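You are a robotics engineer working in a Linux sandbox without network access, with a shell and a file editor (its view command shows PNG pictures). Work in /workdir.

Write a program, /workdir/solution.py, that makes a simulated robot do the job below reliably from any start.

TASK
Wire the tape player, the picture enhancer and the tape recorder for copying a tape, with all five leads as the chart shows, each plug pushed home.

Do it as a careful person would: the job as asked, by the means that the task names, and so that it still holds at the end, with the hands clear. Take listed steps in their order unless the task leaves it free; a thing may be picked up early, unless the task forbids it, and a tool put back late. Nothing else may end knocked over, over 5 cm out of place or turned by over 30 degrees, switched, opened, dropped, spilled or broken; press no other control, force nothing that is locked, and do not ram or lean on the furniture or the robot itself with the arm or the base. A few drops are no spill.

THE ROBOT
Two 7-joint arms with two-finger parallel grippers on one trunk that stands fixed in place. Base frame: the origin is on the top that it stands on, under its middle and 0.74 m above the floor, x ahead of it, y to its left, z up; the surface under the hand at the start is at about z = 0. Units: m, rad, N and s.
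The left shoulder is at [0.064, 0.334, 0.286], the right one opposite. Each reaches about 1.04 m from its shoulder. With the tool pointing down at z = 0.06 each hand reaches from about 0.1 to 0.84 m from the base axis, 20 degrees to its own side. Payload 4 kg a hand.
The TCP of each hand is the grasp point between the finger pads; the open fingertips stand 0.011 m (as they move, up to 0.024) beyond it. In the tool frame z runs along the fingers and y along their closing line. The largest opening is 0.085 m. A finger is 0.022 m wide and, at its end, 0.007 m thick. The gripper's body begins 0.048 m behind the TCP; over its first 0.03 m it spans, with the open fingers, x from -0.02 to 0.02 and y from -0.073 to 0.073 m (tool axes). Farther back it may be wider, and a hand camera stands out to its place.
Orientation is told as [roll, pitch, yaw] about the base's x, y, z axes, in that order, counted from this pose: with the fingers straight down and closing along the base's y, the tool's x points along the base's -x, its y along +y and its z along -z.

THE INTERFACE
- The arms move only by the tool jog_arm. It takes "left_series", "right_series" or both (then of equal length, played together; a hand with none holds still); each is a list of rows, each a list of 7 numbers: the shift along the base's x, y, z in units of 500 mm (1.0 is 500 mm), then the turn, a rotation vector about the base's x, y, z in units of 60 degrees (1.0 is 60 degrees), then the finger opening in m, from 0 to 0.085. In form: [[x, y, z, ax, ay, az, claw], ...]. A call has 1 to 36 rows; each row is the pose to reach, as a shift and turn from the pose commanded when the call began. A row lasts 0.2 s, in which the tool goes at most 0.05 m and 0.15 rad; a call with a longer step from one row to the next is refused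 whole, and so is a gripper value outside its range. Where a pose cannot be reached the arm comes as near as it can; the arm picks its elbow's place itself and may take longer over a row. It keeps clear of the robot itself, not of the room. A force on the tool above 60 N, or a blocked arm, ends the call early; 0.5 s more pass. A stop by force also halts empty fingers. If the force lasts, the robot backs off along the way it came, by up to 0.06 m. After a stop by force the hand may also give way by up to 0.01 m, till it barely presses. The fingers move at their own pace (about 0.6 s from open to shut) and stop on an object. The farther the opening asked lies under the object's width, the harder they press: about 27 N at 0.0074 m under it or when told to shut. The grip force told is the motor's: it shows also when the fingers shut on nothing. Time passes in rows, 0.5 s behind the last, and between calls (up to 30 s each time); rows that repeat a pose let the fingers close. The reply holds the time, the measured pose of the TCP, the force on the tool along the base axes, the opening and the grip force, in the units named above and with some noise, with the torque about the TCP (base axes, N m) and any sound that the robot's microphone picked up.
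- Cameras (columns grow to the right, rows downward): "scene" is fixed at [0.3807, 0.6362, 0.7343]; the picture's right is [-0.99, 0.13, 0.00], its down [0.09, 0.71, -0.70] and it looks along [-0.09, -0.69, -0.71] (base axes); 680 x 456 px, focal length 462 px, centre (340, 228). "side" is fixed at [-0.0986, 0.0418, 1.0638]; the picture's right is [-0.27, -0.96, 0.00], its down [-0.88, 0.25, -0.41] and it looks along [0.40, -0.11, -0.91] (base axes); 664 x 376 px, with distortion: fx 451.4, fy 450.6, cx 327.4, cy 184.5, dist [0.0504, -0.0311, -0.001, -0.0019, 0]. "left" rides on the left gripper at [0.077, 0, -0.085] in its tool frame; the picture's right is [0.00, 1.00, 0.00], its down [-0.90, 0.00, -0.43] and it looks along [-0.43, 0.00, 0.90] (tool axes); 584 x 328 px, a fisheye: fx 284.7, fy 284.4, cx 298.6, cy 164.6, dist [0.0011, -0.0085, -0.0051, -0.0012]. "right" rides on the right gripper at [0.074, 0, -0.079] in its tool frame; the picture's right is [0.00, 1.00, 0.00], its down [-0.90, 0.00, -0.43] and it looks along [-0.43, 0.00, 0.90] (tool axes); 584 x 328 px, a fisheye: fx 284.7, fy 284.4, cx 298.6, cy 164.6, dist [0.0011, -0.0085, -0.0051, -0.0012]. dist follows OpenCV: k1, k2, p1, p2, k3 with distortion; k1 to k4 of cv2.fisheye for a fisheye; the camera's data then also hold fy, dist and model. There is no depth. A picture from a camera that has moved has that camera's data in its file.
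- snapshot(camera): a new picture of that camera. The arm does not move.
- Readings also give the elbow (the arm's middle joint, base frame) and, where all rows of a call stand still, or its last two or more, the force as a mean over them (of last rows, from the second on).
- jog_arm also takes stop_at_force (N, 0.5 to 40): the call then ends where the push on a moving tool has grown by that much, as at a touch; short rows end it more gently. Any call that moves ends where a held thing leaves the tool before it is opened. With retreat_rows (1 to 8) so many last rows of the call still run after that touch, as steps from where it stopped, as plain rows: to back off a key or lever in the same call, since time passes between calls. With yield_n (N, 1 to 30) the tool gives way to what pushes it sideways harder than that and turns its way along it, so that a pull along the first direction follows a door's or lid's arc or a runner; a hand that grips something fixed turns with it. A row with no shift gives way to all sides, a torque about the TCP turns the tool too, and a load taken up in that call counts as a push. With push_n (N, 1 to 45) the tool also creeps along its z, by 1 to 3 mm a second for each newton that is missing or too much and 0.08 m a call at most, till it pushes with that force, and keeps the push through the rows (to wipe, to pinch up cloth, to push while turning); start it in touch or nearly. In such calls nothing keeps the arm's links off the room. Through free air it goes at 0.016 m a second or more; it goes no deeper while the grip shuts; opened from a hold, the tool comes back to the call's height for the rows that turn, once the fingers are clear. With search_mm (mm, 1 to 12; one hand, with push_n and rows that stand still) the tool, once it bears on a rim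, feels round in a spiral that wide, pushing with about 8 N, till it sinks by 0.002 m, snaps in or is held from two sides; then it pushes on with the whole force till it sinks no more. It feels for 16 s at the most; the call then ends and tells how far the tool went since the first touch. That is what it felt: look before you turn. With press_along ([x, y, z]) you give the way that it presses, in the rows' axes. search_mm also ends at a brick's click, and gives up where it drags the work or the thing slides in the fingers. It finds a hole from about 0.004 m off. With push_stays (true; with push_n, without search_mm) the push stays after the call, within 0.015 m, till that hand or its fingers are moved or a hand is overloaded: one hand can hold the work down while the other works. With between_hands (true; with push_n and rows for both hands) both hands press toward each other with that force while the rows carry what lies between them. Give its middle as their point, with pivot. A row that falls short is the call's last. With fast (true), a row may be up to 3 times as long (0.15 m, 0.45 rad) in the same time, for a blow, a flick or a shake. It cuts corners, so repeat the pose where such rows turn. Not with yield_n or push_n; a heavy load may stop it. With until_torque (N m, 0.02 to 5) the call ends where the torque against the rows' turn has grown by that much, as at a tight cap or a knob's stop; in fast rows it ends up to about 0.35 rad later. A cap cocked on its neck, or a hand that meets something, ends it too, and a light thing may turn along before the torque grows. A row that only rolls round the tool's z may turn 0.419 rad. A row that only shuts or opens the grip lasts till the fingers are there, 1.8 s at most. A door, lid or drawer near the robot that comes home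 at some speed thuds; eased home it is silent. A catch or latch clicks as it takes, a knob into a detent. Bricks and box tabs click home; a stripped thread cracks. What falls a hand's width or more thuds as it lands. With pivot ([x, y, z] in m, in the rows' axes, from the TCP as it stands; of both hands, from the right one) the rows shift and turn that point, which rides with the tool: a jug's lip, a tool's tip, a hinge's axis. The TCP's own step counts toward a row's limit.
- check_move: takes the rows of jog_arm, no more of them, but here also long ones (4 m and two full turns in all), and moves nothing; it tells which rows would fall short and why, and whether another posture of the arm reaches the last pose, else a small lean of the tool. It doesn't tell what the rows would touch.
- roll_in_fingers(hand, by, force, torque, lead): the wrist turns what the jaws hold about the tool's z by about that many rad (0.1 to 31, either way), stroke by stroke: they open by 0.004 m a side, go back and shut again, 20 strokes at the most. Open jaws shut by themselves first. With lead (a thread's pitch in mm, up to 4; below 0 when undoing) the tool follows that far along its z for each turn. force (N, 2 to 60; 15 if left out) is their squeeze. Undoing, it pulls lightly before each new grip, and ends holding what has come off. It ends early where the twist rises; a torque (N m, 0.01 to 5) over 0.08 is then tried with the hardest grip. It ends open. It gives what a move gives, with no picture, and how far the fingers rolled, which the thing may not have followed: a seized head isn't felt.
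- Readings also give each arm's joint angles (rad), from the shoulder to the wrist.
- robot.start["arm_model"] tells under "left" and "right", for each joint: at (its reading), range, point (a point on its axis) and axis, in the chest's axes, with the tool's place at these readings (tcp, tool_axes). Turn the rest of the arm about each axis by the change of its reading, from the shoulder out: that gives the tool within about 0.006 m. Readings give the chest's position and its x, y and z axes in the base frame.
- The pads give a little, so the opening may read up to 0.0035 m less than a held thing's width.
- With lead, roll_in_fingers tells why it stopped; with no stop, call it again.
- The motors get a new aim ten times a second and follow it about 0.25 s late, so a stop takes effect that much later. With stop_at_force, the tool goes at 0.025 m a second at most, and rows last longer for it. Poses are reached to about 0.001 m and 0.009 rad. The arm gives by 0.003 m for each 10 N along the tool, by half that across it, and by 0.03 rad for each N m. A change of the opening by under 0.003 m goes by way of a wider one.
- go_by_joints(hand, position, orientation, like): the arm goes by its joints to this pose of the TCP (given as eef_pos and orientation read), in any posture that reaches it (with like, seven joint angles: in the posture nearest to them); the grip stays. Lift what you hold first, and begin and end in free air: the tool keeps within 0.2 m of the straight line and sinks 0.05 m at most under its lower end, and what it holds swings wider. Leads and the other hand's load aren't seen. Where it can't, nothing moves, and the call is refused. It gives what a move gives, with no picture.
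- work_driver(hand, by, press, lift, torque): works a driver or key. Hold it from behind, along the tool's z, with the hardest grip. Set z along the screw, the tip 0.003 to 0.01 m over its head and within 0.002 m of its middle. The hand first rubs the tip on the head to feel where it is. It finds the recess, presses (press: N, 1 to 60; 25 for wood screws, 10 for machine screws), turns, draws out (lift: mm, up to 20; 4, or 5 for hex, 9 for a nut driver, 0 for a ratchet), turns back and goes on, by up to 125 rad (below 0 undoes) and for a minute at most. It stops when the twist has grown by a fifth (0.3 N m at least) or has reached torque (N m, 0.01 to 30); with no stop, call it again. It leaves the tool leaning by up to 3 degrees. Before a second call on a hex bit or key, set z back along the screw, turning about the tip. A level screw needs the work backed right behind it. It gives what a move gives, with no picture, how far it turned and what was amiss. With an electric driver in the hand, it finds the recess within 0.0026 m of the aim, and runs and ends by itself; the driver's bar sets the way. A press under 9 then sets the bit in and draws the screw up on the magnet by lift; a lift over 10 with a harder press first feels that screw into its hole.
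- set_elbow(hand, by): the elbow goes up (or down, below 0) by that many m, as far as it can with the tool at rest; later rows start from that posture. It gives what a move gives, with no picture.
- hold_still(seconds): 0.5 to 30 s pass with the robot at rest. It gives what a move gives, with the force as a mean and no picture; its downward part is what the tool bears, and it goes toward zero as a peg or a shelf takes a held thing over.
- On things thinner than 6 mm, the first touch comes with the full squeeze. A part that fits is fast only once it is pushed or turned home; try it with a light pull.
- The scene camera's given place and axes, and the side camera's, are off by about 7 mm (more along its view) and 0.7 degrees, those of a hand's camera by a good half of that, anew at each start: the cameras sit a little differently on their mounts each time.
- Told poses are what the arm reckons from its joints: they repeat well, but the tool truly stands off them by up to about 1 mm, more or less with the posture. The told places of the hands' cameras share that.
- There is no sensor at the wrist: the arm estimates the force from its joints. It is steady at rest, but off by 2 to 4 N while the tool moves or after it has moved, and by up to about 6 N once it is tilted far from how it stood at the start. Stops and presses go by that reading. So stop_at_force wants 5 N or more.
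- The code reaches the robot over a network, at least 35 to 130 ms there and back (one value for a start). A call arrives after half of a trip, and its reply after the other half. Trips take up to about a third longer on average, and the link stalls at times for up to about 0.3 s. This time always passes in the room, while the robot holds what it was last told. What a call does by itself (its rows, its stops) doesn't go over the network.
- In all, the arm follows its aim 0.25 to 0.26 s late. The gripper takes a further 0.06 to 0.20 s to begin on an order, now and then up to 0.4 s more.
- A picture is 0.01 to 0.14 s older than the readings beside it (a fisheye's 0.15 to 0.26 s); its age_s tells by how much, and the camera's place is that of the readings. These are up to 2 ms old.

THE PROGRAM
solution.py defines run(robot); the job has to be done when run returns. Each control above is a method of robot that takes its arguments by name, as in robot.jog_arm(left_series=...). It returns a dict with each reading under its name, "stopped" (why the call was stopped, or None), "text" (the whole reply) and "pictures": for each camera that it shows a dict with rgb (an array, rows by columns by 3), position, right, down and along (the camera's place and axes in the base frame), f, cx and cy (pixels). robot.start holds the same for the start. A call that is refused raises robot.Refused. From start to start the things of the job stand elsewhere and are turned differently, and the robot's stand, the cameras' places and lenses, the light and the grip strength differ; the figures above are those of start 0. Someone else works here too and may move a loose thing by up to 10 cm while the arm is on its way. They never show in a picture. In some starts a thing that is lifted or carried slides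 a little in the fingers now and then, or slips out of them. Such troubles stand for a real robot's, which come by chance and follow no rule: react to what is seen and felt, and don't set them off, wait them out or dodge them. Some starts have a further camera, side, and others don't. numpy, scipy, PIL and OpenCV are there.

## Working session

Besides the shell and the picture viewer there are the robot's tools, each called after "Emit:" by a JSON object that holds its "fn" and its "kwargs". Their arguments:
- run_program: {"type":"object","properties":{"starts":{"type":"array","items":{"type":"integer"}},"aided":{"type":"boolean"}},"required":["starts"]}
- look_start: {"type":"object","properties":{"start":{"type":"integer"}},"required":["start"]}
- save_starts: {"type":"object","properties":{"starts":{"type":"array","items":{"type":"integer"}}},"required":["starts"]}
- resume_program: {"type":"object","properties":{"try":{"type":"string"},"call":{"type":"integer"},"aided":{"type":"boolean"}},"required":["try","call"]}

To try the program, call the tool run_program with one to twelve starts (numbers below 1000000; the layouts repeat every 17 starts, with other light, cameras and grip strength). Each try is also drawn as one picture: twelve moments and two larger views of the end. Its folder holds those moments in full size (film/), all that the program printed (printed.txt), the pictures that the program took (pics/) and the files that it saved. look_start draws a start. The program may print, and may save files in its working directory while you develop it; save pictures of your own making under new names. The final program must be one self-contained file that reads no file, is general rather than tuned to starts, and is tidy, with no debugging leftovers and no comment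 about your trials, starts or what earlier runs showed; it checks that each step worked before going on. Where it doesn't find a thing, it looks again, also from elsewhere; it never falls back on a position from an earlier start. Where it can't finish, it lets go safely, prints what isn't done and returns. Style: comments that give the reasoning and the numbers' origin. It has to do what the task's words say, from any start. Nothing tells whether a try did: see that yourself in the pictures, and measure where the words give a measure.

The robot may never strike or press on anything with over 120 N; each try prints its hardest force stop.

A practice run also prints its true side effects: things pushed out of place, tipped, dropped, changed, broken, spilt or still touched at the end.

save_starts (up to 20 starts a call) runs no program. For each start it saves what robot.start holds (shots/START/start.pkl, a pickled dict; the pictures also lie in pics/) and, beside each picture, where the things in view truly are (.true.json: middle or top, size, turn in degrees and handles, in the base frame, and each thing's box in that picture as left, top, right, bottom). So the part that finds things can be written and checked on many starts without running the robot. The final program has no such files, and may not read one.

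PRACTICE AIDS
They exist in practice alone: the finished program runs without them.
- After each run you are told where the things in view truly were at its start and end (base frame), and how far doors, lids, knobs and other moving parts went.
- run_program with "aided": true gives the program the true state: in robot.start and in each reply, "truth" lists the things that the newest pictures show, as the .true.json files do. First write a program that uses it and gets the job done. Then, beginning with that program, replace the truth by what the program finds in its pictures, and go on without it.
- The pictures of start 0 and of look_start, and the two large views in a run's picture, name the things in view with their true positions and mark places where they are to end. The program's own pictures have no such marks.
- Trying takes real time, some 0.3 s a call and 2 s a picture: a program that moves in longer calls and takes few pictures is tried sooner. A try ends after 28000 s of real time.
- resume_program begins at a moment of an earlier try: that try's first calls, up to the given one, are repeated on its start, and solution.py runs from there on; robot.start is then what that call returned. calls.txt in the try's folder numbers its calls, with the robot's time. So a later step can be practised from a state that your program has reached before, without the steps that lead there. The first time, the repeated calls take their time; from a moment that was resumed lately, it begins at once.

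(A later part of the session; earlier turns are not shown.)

```bash
cd /workdir && cat src/70_plan.py
```

```text
# ---------------------------------------------------------------------------------------------
# Planning a carry
# ---------------------------------------------------------------------------------------------
# A plug lies flat and has to go in upright. So the fingers shut across it with the hand leaning
# back over the cable; a quarter turn forward then stands it on its pin, with the hand still
# above the device. What is held has a frame: x along the lead toward the pin, z toward the hand.
# Choices are ranked by costs, scaled so that 1 is a marked drawback.

GRIP_STATION = 0.0195   # behind the barrel's face; the pads then clear the device by 4 mm
HOVER = 0.012           # of the pin's tip over the device
LEAST_CLEARANCE = 0.003


def hold(lean, depth, reverse=False):
    """The tool's pose in the frame of what it holds. It leans toward the cable by `lean`, and
    the pads' lowest corner reaches `depth` past the lead's axis. The camera is on the pin's
    side unless `reverse`."""
    sin, cos = np.sin(abs(lean)), np.cos(lean)
    # The pads touch the lead from `first` to `last`, counted from that corner.
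    first = -depth * sin / cos
    last = min(depth * cos / max(sin, 1e-6), 2 * PAD_HALF * cos + (depth - 2 * PAD_HALF * sin) * sin / cos)
    last = depth * cos / sin if depth < 2 * PAD_HALF * sin else last
    way = 1 if lean >= 0 else -1
    x, z = np.array([cos, 0, way * sin]), np.array([way * sin, 0, -cos])
    tcp = np.array([-way * (first + last) / 2, 0, -depth]) + way * PAD_HALF * x - PAD_END * z
    return aligned(tcp, -x if reverse else x, z)


@dataclass(eq=False)
class Grasp:
    frame: np.ndarray     # of the lead, once the shutting fingers have turned it straight
    hold: np.ndarray
    station: float        # how far along the lead from the barrel's face
    gap: float            # of the fingers as they come down
    kind: tuple           # grasps of a kind are alike for the arm
    cost: float

    @property
    def tool(self):
        return self.frame @ self.hold

    @property
    def width(self):
        return 2 * (BARREL_RADIUS if self.station < BARREL_LENGTH else CABLE_RADIUS)


@dataclass(eq=False)
class Carry:
    grasp: Grasp
    end: np.ndarray       # the frame that the lead is brought to
    cost: float
    way_in: list = None   # the tool's poses: aloft, just over the lead, and at it
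    way: list = None      # ... from the lift to just over the end
    way_out: list = None  # ... and from the end back aloft
    hand: str = None
    posture: np.ndarray = None

    @property
    def path(self):
        return steps_through(self.way_in + self.way + self.way_out)


class Planner:
    """Finds the ways in which one plug, as just seen, can be carried."""

    def __init__(self, body, plug=None, cable=-EZ[None], ground=None, whim=0.0):
        self.body, self.room = body, body.room
        self.plug, self.cable, self.ground = plug, cable, ground
        self.whim = whim   # a random part of the costs, so that a failure is not just repeated

    def grasps(self, stations, leans, skews, reversals):
        """The grasps that have room, the best of each kind. Skewed ones fit in nearer to a
        device; the flat pads turn the light plug straight as they shut."""
        found = []
        for (station, point, along), roll in itertools.product(stations, np.radians(np.arange(-150, 181, 30))):
            radius = BARREL_RADIUS if station <= PLUG_LENGTH else CABLE_RADIUS
            frame = aligned(point, along, EZ + 0.001 * EX) @ pose(0, turn(roll * EX))
            raised = self.room.work(point) - radius
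            if roll and raised < 0.003:
                continue
            # The deeper the hold, the less an error of the height matters.
            depths = {radius - 0.0004: 0.0} if raised < 0.001 else {0.006: 0.3, 0.008: 0.0, 0.0095: -0.2}
            for lean, skew, reverse, depth in itertools.product(np.radians(leans), np.radians(skews), reversals, depths):
                gap = round(2 * radius + 0.010 + 0.022 * abs(np.sin(skew)), 3)
                found.append(Grasp(frame @ pose(0, turn(skew * EZ)), hold(lean, depth, reverse), station, gap,
                                   (round(station / 0.05), roll, lean, skew, reverse),
                                   4 * skew ** 2 + depths[depth] + 0.6 * (radius < BARREL_RADIUS) + 8 * station))
        for gap, width in {(g.gap, g.width) for g in found}:
            group = [g for g in found if (g.gap, g.width) == (gap, width)]
            tools, balls = np.array([g.tool for g in group]), hand_balls(gap)
            clear, arch = self.body.clearance(tools, balls)
            tips = np.concatenate([b[b[:, 2] > -0.005] for b in (balls, hand_balls(width))])
            pinch = (self.ground.distance(carried(tools, tips[:, :3])) - tips[:, 3]).min(1)
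            costs = (0.6 * ramp(clear, 0.005, LEAST_CLEARANCE) + 25 * arch + 60 * self.push(tools, balls)
                     + 0.5 * ramp(pinch, 0.005, 0) + 4 * ramp(pinch, 0, -0.003))
            for grasp, cost, fits in zip(group, costs, clear > LEAST_CLEARANCE):
                grasp.cost += cost + self.whim * self.body.random.random() if fits else np.inf
        best = {g.kind: g for g in sorted(found, key=lambda g: -g.cost) if np.isfinite(g.cost)}
        return sorted(best.values(), key=lambda g: g.cost)

    def cable_stations(self):
        """Places to take the cable. Where it is low the fingers go right down to the surface,
        since its height is known less well than that."""
        stations = []
        for i in range(2, len(self.cable) - 2, 2):
            point, along = self.cable[i].copy(), self.cable[i - 2] - self.cable[i + 2]
            if point[2] < self.room.support(point) + 0.012:
                point[2], along[2] = self.room.support(point) + CABLE_RADIUS, 0
            stations.append((PLUG_LENGTH + i * CABLE_STEP, point, unit(along)))
        return stations

    def ends(self, socket, held):
        """The frames in which a plug that is held so can stand in the socket, and their costs."""
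        foot, partner = self.room.socket(socket), PARTNER[socket]
        first = partner not in self.room.seated
        # The cable bends away from the hand. It should bend toward the lead's other socket,
        # and also toward the front while the other plug still lies there.
        best_side = heading(unit(foot - self.room.socket(partner)) - 0.5 * first * self.room.front(socket))
        sides = np.arange(0, 2 * np.pi, np.pi / 12)
        ends = np.array([aligned(foot + GRIP_STATION * EZ, -EZ, side) for side in level(sides)])
        clear, arch = self.body.clearance(ends @ held, hand_balls(READY_GAP))
        # From a hand that is low the camera doesn't see the ring.
        costs = (25 * arch + 0.3 * ramp(clear, 0.008, 0.004) + 0.7 * (0.85 - held[0, 2])
                 + (0.5 if first else 0.15) * wrap(sides - best_side) ** 2
                 + self.whim * self.body.random.random(len(sides)))
        return ends[clear > 0.004], costs[clear > 0.004]

    def seating(self, socket, limit=3.5):
        """The best carry that ends in the socket, or None."""
        plug = self.plug
        grasps = self.grasps([(GRIP_STATION, plug.point(GRIP_STATION), plug.axis)],
                             (58, 50, 42, 32, 22, 12), (0, -12, 12, -24, 24), (False,))
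        carries = [Carry(grasp, end, grasp.cost + cost) for grasp in grasps[:30]
                   for end, cost in zip(*self.ends(socket, grasp.hold)) if grasp.cost + cost < limit + self.whim]
        # Coming from the front, the plug passes no standing ones, and keeps its mate off the devices.
        over = (PIN_LENGTH[plug.colour] + HOVER) * EZ
        before = (0.05 if PARTNER[socket] in self.room.seated else 0.09) * self.room.front(socket)
        return self.best(carries, lambda carry, arm: self.lift(carry, arm, over + before, over))

    def pressing(self, socket):
        """The best way to a hold on a plug that stands in the socket, or None."""
        carries = []
        for lean in np.radians((55, 35)):
            held = hold(lean, BARREL_RADIUS + 0.002)
            for side, (end, cost) in enumerate(zip(*self.ends(socket, held))):
                grasp = Grasp(shifted(end, 0.005 * EZ), held, GRIP_STATION, READY_GAP, (lean, side), 0)
                carries.append(Carry(grasp, end, cost))
        return self.best(carries, lambda carry, arm: replace(carry, way=[]))

    def shifting(self, socket):
        """The best carry to a place from which the plug can be seated, or None. For this the
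        hand may lean any way, and take the cable where the plug is hemmed in."""
        plug = self.plug
        stations = [(behind, plug.point(behind), plug.axis) for behind in (0.013, 0.007, GRIP_STATION)]
        stations += self.cable_stations()
        grasps = self.grasps(stations, (0, -25, 25, -50, 50), (0, -25, 25, -38, 38), (False, True))[:80]
        for centre, axis, pull in self.resting_places(socket) if grasps else []:
            laid = Plug(plug.colour, centre, axis)
            # Let go, a plug swings round by up to 20 degrees toward where its cable pulls.
            sprung = Plug(plug.colour, centre, unit(axis + 0.4 * unit(pull)))
            if not all(Planner(self.body, p, p.tail, self.ground, 0).seating(socket, limit)
                       for p, limit in ((laid, 2.0), (sprung, 2.6))):
                continue
            carries = [Carry(g, aligned(laid.point(g.station) + self.rest_height(g) * EZ, axis, EZ), g.cost)
                       for g in grasps]
            # A plug that hangs from the fingers is set down first, and its cable laid behind it.
            carry = self.best(carries, lambda c, arm: self.lift(
                c, arm, (0.025 + c.grasp.station) * EZ + 0.5 * (c.grasp.station - 0.013) * axis, 0.02 * EZ))
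            if carry:
                return carry
        return None

    @staticmethod
    def rest_height(grasp):
        """How far above a lying plug's axis this hold ends, with the fingertips just clear."""
        corners = outward(grasp.hold, [(PAD_HALF, 0, PAD_END), (-PAD_HALF, 0, PAD_END)])
        return max(0, -corners[:, 2].min() - BARREL_RADIUS) + 0.001

    def resting_places(self, socket):
        """Free, flat places with room for the hand, that the cable can reach:
        (centre, axis, the way from the cable's far part to there)."""
        plug, room, partner = self.plug, self.room, PARTNER[socket]
        spots = self.ground.points[::9, ::9].reshape(-1, 3) + (BARREL_RADIUS - CABLE_RADIUS) * EZ
        spots = spots[(self.ground.freedom(spots) > 0.015) & (norm(spots - plug.centre) > 0.01)]
        axes = np.tile(level(np.arange(0, 2 * np.pi, np.pi / 8)), (len(spots), 1))
        centres = np.repeat(spots, 16, 0)
        tails, on_table = centres - 0.025 * axes, centres[:, 2] < 0.02
        if partner in room.seated:
            # The arch takes up about 0.09 m of the cable, and the way down to the table more.
            anchor, reach = room.socket(partner), CABLE_LENGTH[plug.colour] - np.where(on_table, 0.125, 0.09)
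        else:
            anchor, reach = self.cable[-1] + 0.1 * unit(self.cable[-1] - plug.centre), 1.0
        pull = (tails - anchor) * [1, 1, 0]
        free = np.minimum.reduce([self.ground.freedom(centres + ahead * axes) for ahead in (0.012, -0.005, -0.02)])
        columns = np.minimum.reduce([norm(centres - foot) for foot in room.columns])
        frames = np.tile(np.eye(4), (len(axes), 1, 1))
        frames[:, :3, 0], frames[:, :3, 1], frames[:, :3, 3] = axes, np.cross(EZ, axes), centres - 0.0065 * axes
        costs = (4 * norm(centres - plug.centre) + 0.3 * (1 - axes @ plug.axis) + 2 * (1 - (axes * unit(pull)).sum(1))
                 + ramp(free, 0.032, 0.018) + 1.5 * ramp(columns, 0.24, 0.12) + 2 * ramp(room.furniture(centres), 0.17, 0.06)
                 + ramp(norm(pull), 0.14, 0.07) + (2.0 if plug.colour == "white" else 0.3) * ~on_table
                 + 3 * on_table * ramp(room.chart[0] - centres[:, 0], 0.31, 0.26)   # round a device's corner
                 + self.whim * self.body.random.random(len(axes)))
        order = np.argsort(costs)
        order = order[((free > 0.016) & (norm(pull) < reach))[order]][:1200]
        if not len(order):
            return
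        costs[order] += np.min([self.drawback(socket, frames[order], lean) for lean in np.radians((55, 40, 25))], 0)
        for _ in range(8):
            best = order[costs[order].argmin()]
            yield centres[best], axes[best], pull[best]
            costs += 10 * (norm(centres - centres[best]) + 0.08 * norm(axes - axes[best]) < 0.06)

    def drawback(self, socket, frames, lean):
        """A quick estimate of what it costs to seat plugs that lie in these frames."""
        body, held = self.body, hold(lean, BARREL_RADIUS)
        ends, end_costs = self.ends(socket, held)
        # The plug may settle a little off, so the hand needs its room with some to spare.
        tools = frames @ hold(lean, -0.01)
        clear, arch = body.clearance(tools, hand_balls(READY_GAP + 0.02))
        reach = np.full(len(frames), 9.0)
        for hand, arm in body.arms.items() if len(ends) else []:
            index, q = arm.postures(ends @ held)
            wrists, span = arm.wrist(tools), arm.span(tools)
            free = np.minimum(norm((wrists - body.arms[OTHER[hand]].points[0])[:, :2]) - 0.07, self.room.furniture(wrists))
            reach = np.minimum(reach, end_costs[index[body.spare(hand, q, PARKED) > 0.005]].min(initial=9)
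                               + 3 * (ramp(span, 0.33, 0.28) + ramp(span, 0.66, 0.72) + ramp(free, 0.12, 0.07)))
        return 3 * ramp(clear, 0.018, 0) + 25 * arch + reach

    def swinging(self, socket):
        """The best carry that swings the cable of a seated plug, and with it the free one, out
        onto the open table; or None. It is let go in the air, once the free plug has touched down."""
        room, foot = self.room, self.room.socket(socket)
        grasps = self.grasps(self.cable_stations()[:10], (0, -25, 25, -50, 50), (0,), (False, True))
        ways, carries = level(np.arange(0, 2 * np.pi, np.pi / 12)), []
        for grasp in grasps[:40]:
            length = PLUG_LENGTH + len(self.cable) * CABLE_STEP - grasp.station
            rest = max(CABLE_LENGTH[self.plug.colour] - length, 0) + PLUG_LENGTH
            height = np.clip(0.5 * rest, 0.03, 0.1)
            # The bend over the seated plug takes up about 0.06 m.
            reach = np.sqrt(np.clip((length - 0.06) ** 2 - (foot[2] + PLUG_LENGTH - height) ** 2, 0.07 ** 2, 0.22 ** 2))
            places = foot * [1, 1, 0] + reach * ways
            landings = places + 0.05 * ways
            free = np.minimum.reduce([room.furniture(landings) - 0.06]
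                                     + [norm(landings - column) - 0.12 for column in room.columns]
                                     + [device.distance(landings) for device in room.devices.values()])
            aside = np.abs(landings[:, 1] - room.chart[1])
            for way, place, cost in zip(ways, places, 4 * ramp(free, 0.12, 0.03) + 4 * ramp(aside, 0.25, 0.55)):
                spin = wrap(heading(way) - heading(grasp.frame[:3, 3] - foot))
                axes, along = turn(spin * EZ) @ grasp.frame[:3, :3], unit(way - 0.7 * EZ)
                tip = Rotation.align_vectors([along], [axes[:, 0]])[0]
                if cost < 3:
                    carries.append(Carry(grasp, pose(place + height * EZ, tip.as_matrix() @ axes),
                                         grasp.cost + cost + 0.4 * abs(spin) + 0.4 * tip.magnitude()))
        return self.best(carries, lambda carry, arm: self.lift(carry, arm, 0.06 * EZ, 0.02 * EZ))

    def shoving(self, device, spot, push):
        """The best way to push a spot on the device's front with the shut fingertips, or None."""
        out, balls, carries = -device.frame[:3, 0], hand_balls(0.0), []
        others = [d for d in self.room.devices.values() if d.name != device.name]
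        for slant, lean, reverse in itertools.product(np.radians((0, -20, 20, -40, 40)),
                                                      np.radians((45, 60, 72)), (False, True)):
            frame = aligned(spot, turn(slant * out) @ -EZ, out)
            grasp = Grasp(frame, hold(lean, -0.006, reverse), 0, 0.0, (slant, lean, reverse), abs(slant))
            pushed = shifted(frame @ hold(lean, 0, reverse), push)
            centres = outward(pushed, balls[:, :3])
            if all((other.distance(centres) > balls[:, 3] + 0.005).all() for other in others):
                arch = self.body.clearance([grasp.tool, pushed], balls)[1].max()
                carries.append(Carry(grasp, frame, grasp.cost + 25 * arch, way=[pushed]))
        return self.best(carries, lambda carry, arm: carry)

    def pinned(self):
        """The device that stands on the cable, and the cable's likely course under it as balls;
        or None. The further on, the less sure that course is, and the less room it is given."""
        cable = np.r_[self.plug.point([0, 0.02]), self.cable]
        onward = unit((cable[-1] - cable[-14:][0]) * [1, 1, 0])
        for point in np.r_[self.cable, cable[-1] + np.outer(np.arange(0, 0.06, CABLE_STEP), onward)]:
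            for device in self.room.devices.values():
                if point[2] < 0.015 and device.distance(point) < 0.004:
                    gone = np.arange(0, 0.25, 0.005)
                    return device, np.c_[point + np.outer(gone, onward), 0.016 - 0.1 * gone]
        return None

    def with_approach(self, carry):
        """The carry with its ways in and out; None if there is no room for them."""
        body, grasp, last = self.body, carry.grasp, carry.end @ carry.grasp.hold
        near = shifted(grasp.tool, 0.025 * grasp.frame[:3, 2])
        way_in = [body.aloft(near), near, grasp.tool]
        tools, balls = steps_through(way_in, 0.008), hand_balls(grasp.gap)
        if body.clearance(tools, balls)[0].min() < LEAST_CLEARANCE:
            return None
        # Drawn well back along their length, the fingers slip out of any loop of the cable.
        for back in (0.08, 0.055, 0.03):
            off = shifted(last, 0.02 * carry.end[:3, 2] - back * last[:3, 2])
            way_out = [last, off, body.aloft(off)]
            hull = outward(off, np.r_[HAND_HULL[:, :3], [WRIST]])
            if (body.clearance(steps_through(way_out, 0.008), hand_balls(READY_GAP))[0].min() > LEAST_CLEARANCE
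                    and (back < 0.04 or self.room.furniture(hull).min() > 0.085)):
                # The camera and the wrist would hook a cable that they came up under.
                hooks = HAND_HULL[2:6]
                under = hooks[:, 3] - self.room.canopy(carried([grasp.tool, last], hooks[:, :3]))
                cost = 20 * self.push(tools, balls).max() + 8 * under.max(1).clip(0).sum()
                return replace(carry, way_in=way_in, way_out=way_out, cost=carry.cost + cost)
        return None

    def push(self, tools, balls):
        """How far hands at these poses would push the plug's own cable aside."""
        distance = cKDTree(self.cable).query(carried(tools, balls[:, :3]), distance_upper_bound=0.05)[0]
        return np.maximum(balls[:, 3] + CABLE_RADIUS - distance, 0).max(1)

    def lift(self, carry, arm, *stops):
        """The carry with its way through the air; None if there is no room for one.
        `stops` are the last two places that it passes, counted from its end."""
        grasp = carry.grasp
        # The lead is tipped the short way and turned about the upright, both at once.
        start, arrival = grasp.frame[:3, 3], carry.end[:3, 3] + stops[0]
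        whole = Rotation.from_matrix(carry.end[:3, :3] @ grasp.frame[:3, :3].T)
        spin = wrap(2 * np.arctan2(*whole.as_quat()[2:])) * EZ
        tip = rotvec(turn(-spin) @ whole.as_matrix())
        ahead = np.array([min(grasp.station, GRIP_STATION) + a for a in (0.006, -0.007, -0.02)])
        held = np.c_[inward(grasp.hold, np.outer(ahead, EX)), [0.006] * 3]
        balls = np.r_[hand_balls(grasp.width), held]
        shares = np.linspace(0, 1, 7)
        for height in np.unique(np.maximum(max(start[2] + 0.025, arrival[2] - 0.02), [0, 0.10, 0.125, 0.16, 0.19])):
            a, b = np.r_[start[:2], height], np.r_[arrival[:2], max(height, arrival[2])]
            frames = [pose(a + s * (b - a), turn(s * spin) @ turn(s * tip) @ grasp.frame[:3, :3]) for s in shares]
            way = [frame @ grasp.hold for frame in frames + [shifted(carry.end, stops[1])]]
            if arm.span(way).min() < 0.295:
                continue
            clear, arch = self.body.clearance(steps_through(way, 0.012, 0.08), balls)
            if clear.min() > 0.008:
                return replace(carry, way=way, cost=carry.cost + 10 * arch.max() + 5 * max(height - 0.125, 0))
        return None

    def best(self, carries, with_way):
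        """Of the carries that an arm can make from end to end in one posture, the best."""
        body, postures, best = self.body, {}, None
        carries, approached = sorted(carries, key=lambda c: c.cost), functools.cache(self.with_approach)

        def ends(carry):
            return ((carry.grasp.kind, shifted(carry.grasp.tool, 0.05 * EZ)),
                    (tuple(np.round((carry.end @ carry.grasp.hold)[:3] * 25).ravel()), carry.end @ carry.grasp.hold))

        for first in range(0, len(carries), 16):
            batch = carries[first:first + 16]
            if best and batch[0].cost > best.cost - 0.4:
                break
            for hand, arm in body.arms.items():
                new = {key: tool for carry in batch for key, tool in ends(carry) if (hand, key) not in postures}
                if new:
                    index, q = arm.postures(list(new.values()))
                    fits = body.spare(hand, q, PARKED) > -0.005
                    postures.update({(hand, key): q[fits & (index == i)] for i, key in enumerate(new)})
                laid_out = [with_way(approached(carry), arm) for carry in batch
                            if all(len(postures[hand, key]) for key, _ in ends(carry)) and approached(carry)]
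                tries = [(carry, q) for carry in laid_out if carry for q in postures[hand, carry.grasp.kind]]
                if not tries:
                    continue
                paths = {carry: carry.path for carry in {carry for carry, _ in tries}}
                q, _ = arm.follow(np.array([q for _, q in tries]), np.array([c.way_in[0] for c, _ in tries]), 4)
                spares = body.rehearse(hand, q, [paths[carry] for carry, _ in tries], PARKED)
                efforts = norm((q - body.joints(hand)) * JOINT_WEIGHT)
                for (carry, _), posture, spare, effort in zip(tries, q, spares, efforts):
                    cost = carry.cost + 0.08 * effort + 0.6 * ramp(spare, 0.025, 0)
                    if spare > 0 and (best is None or cost < best.cost):
                        best = replace(carry, cost=cost, hand=hand, posture=posture)
        return best
```

```bash
cd /workdir && cat src/75_heave.py; sed -n 1,270p src/80_job.py
```

```text
# ---------------------------------------------------------------------------------------------
# Moving a device back
# ---------------------------------------------------------------------------------------------
# A device may stand on a lead. Pulled, the cable would only wedge behind a foot; so both hands
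# raise the device's front and set it down just behind the cable. One hand shoves a device that
# leaves the fingers no room at a plug, or that a cable has dragged forward.

FOOT_INSET = 0.015     # of a device's feet from its edges


def runs_into(plug, device):
    """Whether the plug lies on the table beside the device, with its cable heading for it."""
    beside = inward(device.frame, plug.centre)[0] > -device.size[0] / 2 - 0.01
    return (plug.match > 0.3 and plug.centre[2] < 0.02 and beside
            and device.distance(plug.point(np.arange(0.03, 0.2, 0.01))).min() < 0.01)


def stands_between(plugs, device):
    """Whether the device reaches the straight line between a lead's plugs."""
    ends = [plug.centre for plug in plugs if plug.match > 0.3 and plug.centre[2] < 0.02]
    return any(segment_distance(device.outline(), *pair).min() < 0.012
               for pair in itertools.combinations(ends, 2))


def shove_offset(device, push, spin):
    """How far to the left of its middle a device is to be shoved, to go back and turn so. Its
    feet resist turning as a ring does that runs through them."""
    return -norm(device.size[:2] / 2 - FOOT_INSET) ** 2 * spin / push


def place_behind(room, device, first, balls, heaved):
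    """The device at the place that best clears the balls (x, y, z, radius), within 0.04 m and
    0.38 rad of where it stood at first (0.05 m and 0.52 rad are allowed), and off its neighbours
    and the chart. None if that is not worth a move."""
    others = [d for d in room.devices.values() if d is not device]

    def cost(moved):
        outline, away = moved.outline(), moved.place - first
        crowding = (ramp(min(d.distance(outline).min() for d in others), 0.015, 0.005)
                    + ramp(box_distance(outline - room.chart, (0.05, 0.21, 1)).min(), 0, -0.015))
        return ((balls[:, 3] - moved.distance(balls[:, :3])).max(initial=0) + 0.03 * crowding
                + 0.3 * norm(away[:2]) + 0.02 * abs(away[2])
                + 5 * max(norm(away[:2]) - 0.04, 0) + max(abs(away[2]) - 0.38, 0))

    def after(push, spin):
        """In a heave the back feet slide straight on, as a barrow's wheels roll: to skid them
        sideways would take more grip than the pads have. In a shove the middle does so."""
        axle = heaved * (device.size[0] / 2 - FOOT_INSET)
        shift = np.array([axle, push, -axle]) @ level(device.place[2] + spin * np.array([0, 0.5, 1]))
        return Device(device.name, *(device.place + shift + spin * EZ))

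    def can_do(push, spin):
        if heaved:
            return push >= 0.1 * abs(spin)
        return abs(shove_offset(device, push, spin)) < device.size[1] / 2 - FOOT_INSET

    moves = itertools.product(np.arange(0.002, 0.04, 0.002), np.radians(np.arange(-18, 19)))
    best = min((after(*move) for move in moves if can_do(*move)), key=cost)
    return best if best.apart(device) > 0.01 else None


def side_holds(body, hand, device, motion):
    """Ways to set the shut fingertips against the device's side, near its front, and to follow
    its motion from there: (the poses aloft, beside it and at it; the arm's posture aloft)."""
    side, balls = 1 if hand == "left" else -1, hand_balls(0.0)
    out = side * device.frame[:3, 1]
    for under_top, lean in itertools.product((0.036, 0.028, 0.02, 0.013), np.radians((20, 30, 12, 40))):
        back, up = np.cos(lean) * EZ + np.sin(lean) * out, np.sin(lean) * EZ - np.cos(lean) * out
        spot = outward(device.frame, device.size * [-0.5, side / 2, 1] + [0.02, 0, -under_top])
        for camera in (up, -up):
            tool = aligned(spot + PAD_END * back - PAD_HALF * up, camera, -back)
            way = [body.aloft(shifted(tool, 0.003 * out)), shifted(tool, 0.003 * out), tool]
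            if body.clearance(steps_through(way[:2], 0.005), balls)[0].min() > 0.002:
                q = body.arms[hand].postures(way[:1])[1]
                q = q[np.argsort(norm((q - PARKED) * JOINT_WEIGHT))]
                # With the wrist bent as in parking, the way there is short. It is stiffer where
                # two of its joints share the squeeze.
                q = q[(q[:, 5] > 0) & (body.arms[hand].wrist_lever(q, out) < 0.24)]
                spare = body.rehearse(hand, q, [steps_through(way + [motion @ tool])] * len(q), PARKED)
                yield from ((way, posture) for posture in q[spare > 0.005][:2])


def clasp(body, device, motion):
    """A side hold for each hand, such that the arms keep apart; or None."""
    holds = [list(itertools.islice(side_holds(body, hand, device, motion), 12)) for hand in HANDS]
    for left, right in itertools.product(*holds):
        lowered = [body.arms[hand].follow(q[None], way[2], 8)[0][0] for hand, (way, q) in zip(HANDS, (left, right))]
        if all(body.spare("left", np.array([left[1], lowered[0]]), q).min() > 0.005 for q in (right[1], lowered[1])):
            return dict(zip(HANDS, (left, right)))
    return None


# ---------------------------------------------------------------------------------------------
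# The job
# ---------------------------------------------------------------------------------------------

# From the middle of the row outward: so no finished lead hangs over a socket that is still
# empty, and the hand, which ends up on the outer side, meets no standing plug.
ORDER = [("player", "VIDEO OUT"), ("enhancer", "IN"), ("recorder", "VIDEO IN"), ("enhancer", "OUT"),
         ("player", "SOUND 2"), ("recorder", "SOUND 1"), ("player", "SOUND 1"), ("recorder", "SOUND 2"),
         ("player", "PAUSE"), ("recorder", "PAUSE")]
MOST_TRIES = 14        # for each socket
MOST_DEVICE_MOVES = 8
MOST_TIME = 5000       # s; a job without mishaps takes about 600
TUG = 11               # N; a free lead pulls with under 1 N, but the reading drifts by up to 6


class Job:
    def __init__(self, robot):
        self.body, self.room = Body(robot), None
        self.first_places, self.left_at = {}, {}   # of the devices
        self.sighted = {colour: [] for colour in CHART}   # free plugs, roughly, as last seen
        self.tries = dict.fromkeys(ORDER, 0)
        self.setbacks = dict.fromkeys(ORDER, 0)
        self.device_moves, self.missed = 0, np.zeros(3)
        self.caught = []      # sockets whose plug's cable may lie under a device
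        self.hemmed = set()   # sockets whose plug could not be got at
        self.unsure = set()   # sockets to look at
        self.loose = []       # sockets whose plug may have popped, the likeliest first
        self.strained = set()   # sockets whose plug was tugged at: it creeps up to 4 mm before it pops

    # Looking

    def find_devices(self):
        body, views = self.body, list(self.body.first_views)
        for hand in HANDS:
            body.grip(hand, READY_GAP)
        for pan in (0.3, -0.6, 0.3, None):
            devices = {name: fit_device(name, [ring for view in views for ring in find_rings(view, size[2])])
                       for name, (size, _) in DEVICES.items()}
            if all(devices.values()):
                break
            if pan is None:
                raise Setback("not all three devices were found")
            for hand in HANDS:   # back and up from where they start, the hands meet nothing
                tool = body.tool(hand)
                goal = pose(tool[:3, 3] + [-0.035, 0, 0.02], turn(pan * EX) @ tool[:3, :3])
                body.jog(hand, steps_through([tool, goal, goal]))
                views.append(body.view(hand))
        self.room = body.room = Room(devices, [arm.points[0] * [1, 1, 0] for arm in body.arms.values()])
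        body.tracker = Tracker(body.cameras, devices)
        for view in views:
            body.tracker.learn(view)

    def note_plugs(self, view, colours):
        for colour in colours:
            for plug in spot_plugs(view, colour, self.room):
                same = [p for p in self.sighted[colour] if norm(p.centre - plug.centre) < 0.03]
                self.forget(plug, 0.03)
                self.sighted[colour].append(max(same + [plug], key=lambda p: p.match))

    def forget(self, plug, within):
        self.sighted[plug.colour] = [p for p in self.sighted[plug.colour] if norm(p.centre - plug.centre) > within]

    def survey(self, ahead, aside, colours):
        """Looks down on a part of the table, counted from the middle of the enhancer."""
        target = self.room.devices["enhancer"].frame[:3, 3] + [ahead, aside, 0]
        eyes = [np.array([x, target[1] - share * aside, z]) for share in (0, 0.2) for z in (0.38, 0.44)
                for x in np.clip(target[0] + np.array([-0.04, 0.04]), 0.22, 0.4)]
        view = self.body.look_at("left" if aside > 0 else "right", target, eyes, (EX, -EX))
        if view:
            self.note_plugs(view, colours)

    def close_views(self, guess):
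        """Two pictures from either side of the plug: a cable shows its height only across it."""
        along, target = level(heading(guess.axis)), guess.point(0.03)
        hands = HANDS if target[1] + 0.15 * along[1] > 0 else HANDS[::-1]
        views, sides = [], (-20, 20)
        for _ in range(2):
            spares = (sides[0] + 12, sides[1] - 12, sides[0] - 15, sides[1] + 15)
            for distances, hand, angles in itertools.product(((0.2, 0.25, 0.3), (0.35, 0.4)), hands, (sides, spares)):
                view = None
                for distance in distances:
                    eyes = [target + distance * unit(turn(angle * along) @ EZ + slant * along)
                            for angle in np.radians(angles) for slant in (-0.3, 0, 0.3)]
                    view = view or self.body.look_at(hand, target, [e for e in eyes if self.room.in_sight(e, guess.centre)])
                if view:
                    views.append(view)
                    sight = view.eye - target
                    sides = np.degrees(np.arctan2(sight @ np.cross(along, EZ), sight[2])) + np.array([-40, 40])
                    break
        return views

    def find_plug(self, socket):
        """A free plug of the socket's lead, measured from close by, with the pictures. If both
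        are free it takes the one at the socket's end of the lead."""
        colour, here, there = LEAD_OF[socket], self.room.socket(socket), self.room.socket(PARTNER[socket])
        side, free, checked = np.sign(here[1] - there[1]), 2 - (PARTNER[socket] in self.room.seated), []
        parts = [(ahead, aside * side) for ahead, aside in (
            (-0.17, 0.2), (-0.17, -0.2), (-0.1, 0.42), (-0.1, -0.42), (0, 0.12), (0, -0.12),
            (-0.3, 0.1), (-0.3, 0.5), (-0.3, -0.5), (0.03, 0.4), (0.03, -0.4))]

        def credit(plug):
            return plug.match - 0.15 * sum(norm(plug.centre - place) < 0.04 for place in checked)

        def fitness(plug):
            return side * (0.03 * plug.axis[1] + 0.3 * np.clip(plug.centre[1] - (here[1] + there[1]) / 2, -0.3, 0.3))

        for _ in range(25):
            # The more of the table has been searched, the poorer a guess is worth a close look.
            early = len(parts) > 7
            likely = [p for p in self.sighted[colour] if credit(p) > (0.42 if early else 0.3 if parts else 0.18)]
            guess = max(likely, default=None, key=lambda p: min(credit(p), 0.5) + fitness(p))
            if guess is None or (early and len(likely) < free and fitness(guess) < 0):
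                if not parts:
                    break
                self.survey(*parts.pop(0), [colour])
                continue
            self.forget(guess, 0.05)
            checked.append(guess.centre)
            views = self.close_views(guess)
            plug = locate_plug(views, colour, guess.centre, self.room) if len(views) == 2 else None
            if plug is None:
                for view in views:
                    self.note_plugs(view, [colour])
                continue
            self.forget(plug, 0.05)
            self.sighted[colour].append(replace(plug, match=0.8))
            if norm(plug.centre - guess.centre) < 0.08 and abs(plug.axis @ unit(views[0].eye - views[1].eye)) < 0.75:
                return settled(plug, self.room), views
        raise Setback(f"no free {colour} plug was found")

    def look_down(self, sockets):
        """Pictures of the sockets from up to three sides, one at a time."""
        for slant in ((-0.3, 0), (-0.1, 0.35), (-0.6, -0.3)):
            target = np.mean([self.room.socket(socket) for socket in sockets], 0)
            near, far = HANDS if target[1] > 0 else HANDS[::-1]
            eyes = [target + distance * unit([*slant, 1]) for distance in (0.26, 0.3, 0.34)]
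            view = self.body.look_at(near, target, eyes, (EX, -EX)) or self.body.look_at(far, target, eyes)
            if view:
                yield view

    def measure(self, guess):
        """Finds a device anew that may have moved."""
        self.body.tracker.reset(guess)
        for _ in self.look_down([(guess.name, label) for label in guess.sockets]):
            if self.body.tracker.sure_of(guess.name):
                self.left_at[guess.name] = self.room.devices[guess.name]
                return
        raise Setback(f"the {guess.name} is not where it was thought to be")

    def review(self):
        """Looks at the unsure sockets of one device. Where no hole shows, a plug stands."""
        room, name = self.room, min(self.unsure)[0]
        covered = [socket for socket in self.unsure if socket[0] == name]
        self.unsure -= set(covered)
        for view in self.look_down(covered):
            for socket in [s for s in covered if seen_empty(view, room.socket(s))]:
                covered.remove(socket)
                if socket in room.seated:
                    del room.seated[socket]
                    self.strained |= {PARTNER[socket]} & set(room.seated)
            if not covered or (self.all_snapped() and set(covered) <= set(room.seated)):
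                return
        for socket in set(covered) - set(room.seated):
            room.seated[socket] = room.front(socket)
            self.loose.insert(0, socket)

    def all_snapped(self):
        return self.body.snaps - self.body.pops >= len(self.room.seated)

    # Handling

    def get_ready(self, carry):
        """Brings the hand aloft over the lead, in a posture that lasts through the carry."""
        body, hand = self.body, carry.hand

        def hindered():
            return body.rehearse(hand, body.joints(hand)[None], [carry.path])[0] < -0.003

        if body.rehearse(hand, carry.posture[None], [carry.path])[0] < 0.003:
            body.park(OTHER[hand])
        body.reach(hand, carry.posture)
        if hindered():
            body.park(OTHER[hand])
        if hindered():
            body.go_by_joints(hand, body.route(hand, [carry.posture]))
        if hindered():
            raise Setback(f"the {hand} arm has no room for the carry")

    def take(self, carry, plug):
        body, hand, grasp = self.body, carry.hand, carry.grasp
        body.opening[hand] = grasp.gap
        body.move(hand, *carry.way_in[:2], step=0.025)
        view = body.view(hand)
        if grasp.station < BARREL_LENGTH and view.shows(plug.centre) and not self.room.hides(view.eye, plug.tail).any():
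            again = refine_plug([view], plug, lying=True)
            if (again.match < 0.15 or norm(again.centre - plug.centre) > 0.008) and not self.seen_twice(plug):
                raise Setback("the plug is not where it was measured")
        # A cable is so thin that the fingertips have to graze what it lies on.
        goal = shifted(grasp.tool, -0.001 * (grasp.station > BARREL_LENGTH) * grasp.frame[:3, 2])
        body.move(hand, goal, step=0.004, stop_at_force=9)
        if norm((body.tool(hand) - goal)[:3, 3]) > 0.0035:
            raise Setback("the fingers came down on something")
        body.grip(hand, 0.0)
        self.check_hold(carry)

    def seen_twice(self, plug):
        """Whether the plug was missed at this same place before, and yet was found there again."""
        before, self.missed = self.missed, plug.centre
        return norm(plug.centre - before) < 0.004

    def check_hold(self, carry):
        gap = self.body.gap(carry.hand)
        # On the barrel, or else on the cable or the sleeve; the pads give a little.
        least, most = (0.0112, 0.015) if carry.grasp.station < BARREL_LENGTH else (0.0008, 0.014)
        if not least < gap < most:
            raise Setback(f"the fingers, {1000 * gap:.1f} mm apart, do not hold the lead as they should")

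    def push_home(self, carry, socket):
        """Pushes the held plug in until it snaps."""
        body, hand = self.body, carry.hand
        body.view(hand)   # the rings, from close by, set the socket's place right
        shift = self.room.socket(socket) + GRIP_STATION * EZ - carry.end[:3, 3]
        if norm(shift) > 0.01:
            raise Setback("the device has moved")
        over, home = shifted(carry.way[-1], shift), shifted(carry.way_out[0], shift)
        body.move(hand, over)
        heard = body.snaps
        body.move(hand, shifted(home, -0.008 * EZ), step=0.002, stop_at_force=15)
        for options in ({"push_n": 16, "search_mm": 5}, {"push_n": 24}):
            if body.snaps == heard:
                self.check_hold(carry)
                body.jog(hand, [body.tool(hand)] * 2, press_along=[0, 0, -1], **options)
        if body.snaps == heard:
            raise Setback("the plug did not snap in")
        self.bear_down(hand)

    def bear_down(self, hand):
        """After a stop the hand gives way, which draws a plug up to 2 mm back out of its seat."""
        self.body.jog(hand, [self.body.tool(hand)] * 4, press_along=[0, 0, -1], push_n=18)

    def let_go(self, carry):
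        self.body.grip(carry.hand, READY_GAP)
        self.body.move(carry.hand, *carry.way_out[1:], step=0.015)

    def carry_out(self, carry, plug, socket=None):
        """Makes the carry: into the socket, or else onto its resting place. After a mishap it
        lays the lead back where it was."""
        body, hand = self.body, carry.hand
        self.get_ready(carry)
        gone = []
        try:
            self.take(carry, plug)
            for part in (carry.way[:1], carry.way[1:]):
                gone += part
                stopped = body.move(hand, *part, step=0.02, stop_at_force=TUG)
                self.check_hold(carry)
                if stopped:
                    self.caught += [end for end in CHART[plug.colour] if end not in self.room.seated]
                    self.strained |= set(CHART[plug.colour]) & set(self.room.seated)
                    raise Setback("the lead is caught")
            if socket:
                self.unsure.add(socket)
                self.push_home(carry, socket)
                self.unsure.remove(socket)
                self.room.seated[socket] = -carry.end[:3, 2]
            else:
                body.move(hand, carry.way_out[0], step=0.004, stop_at_force=7)
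        except Setback:
```

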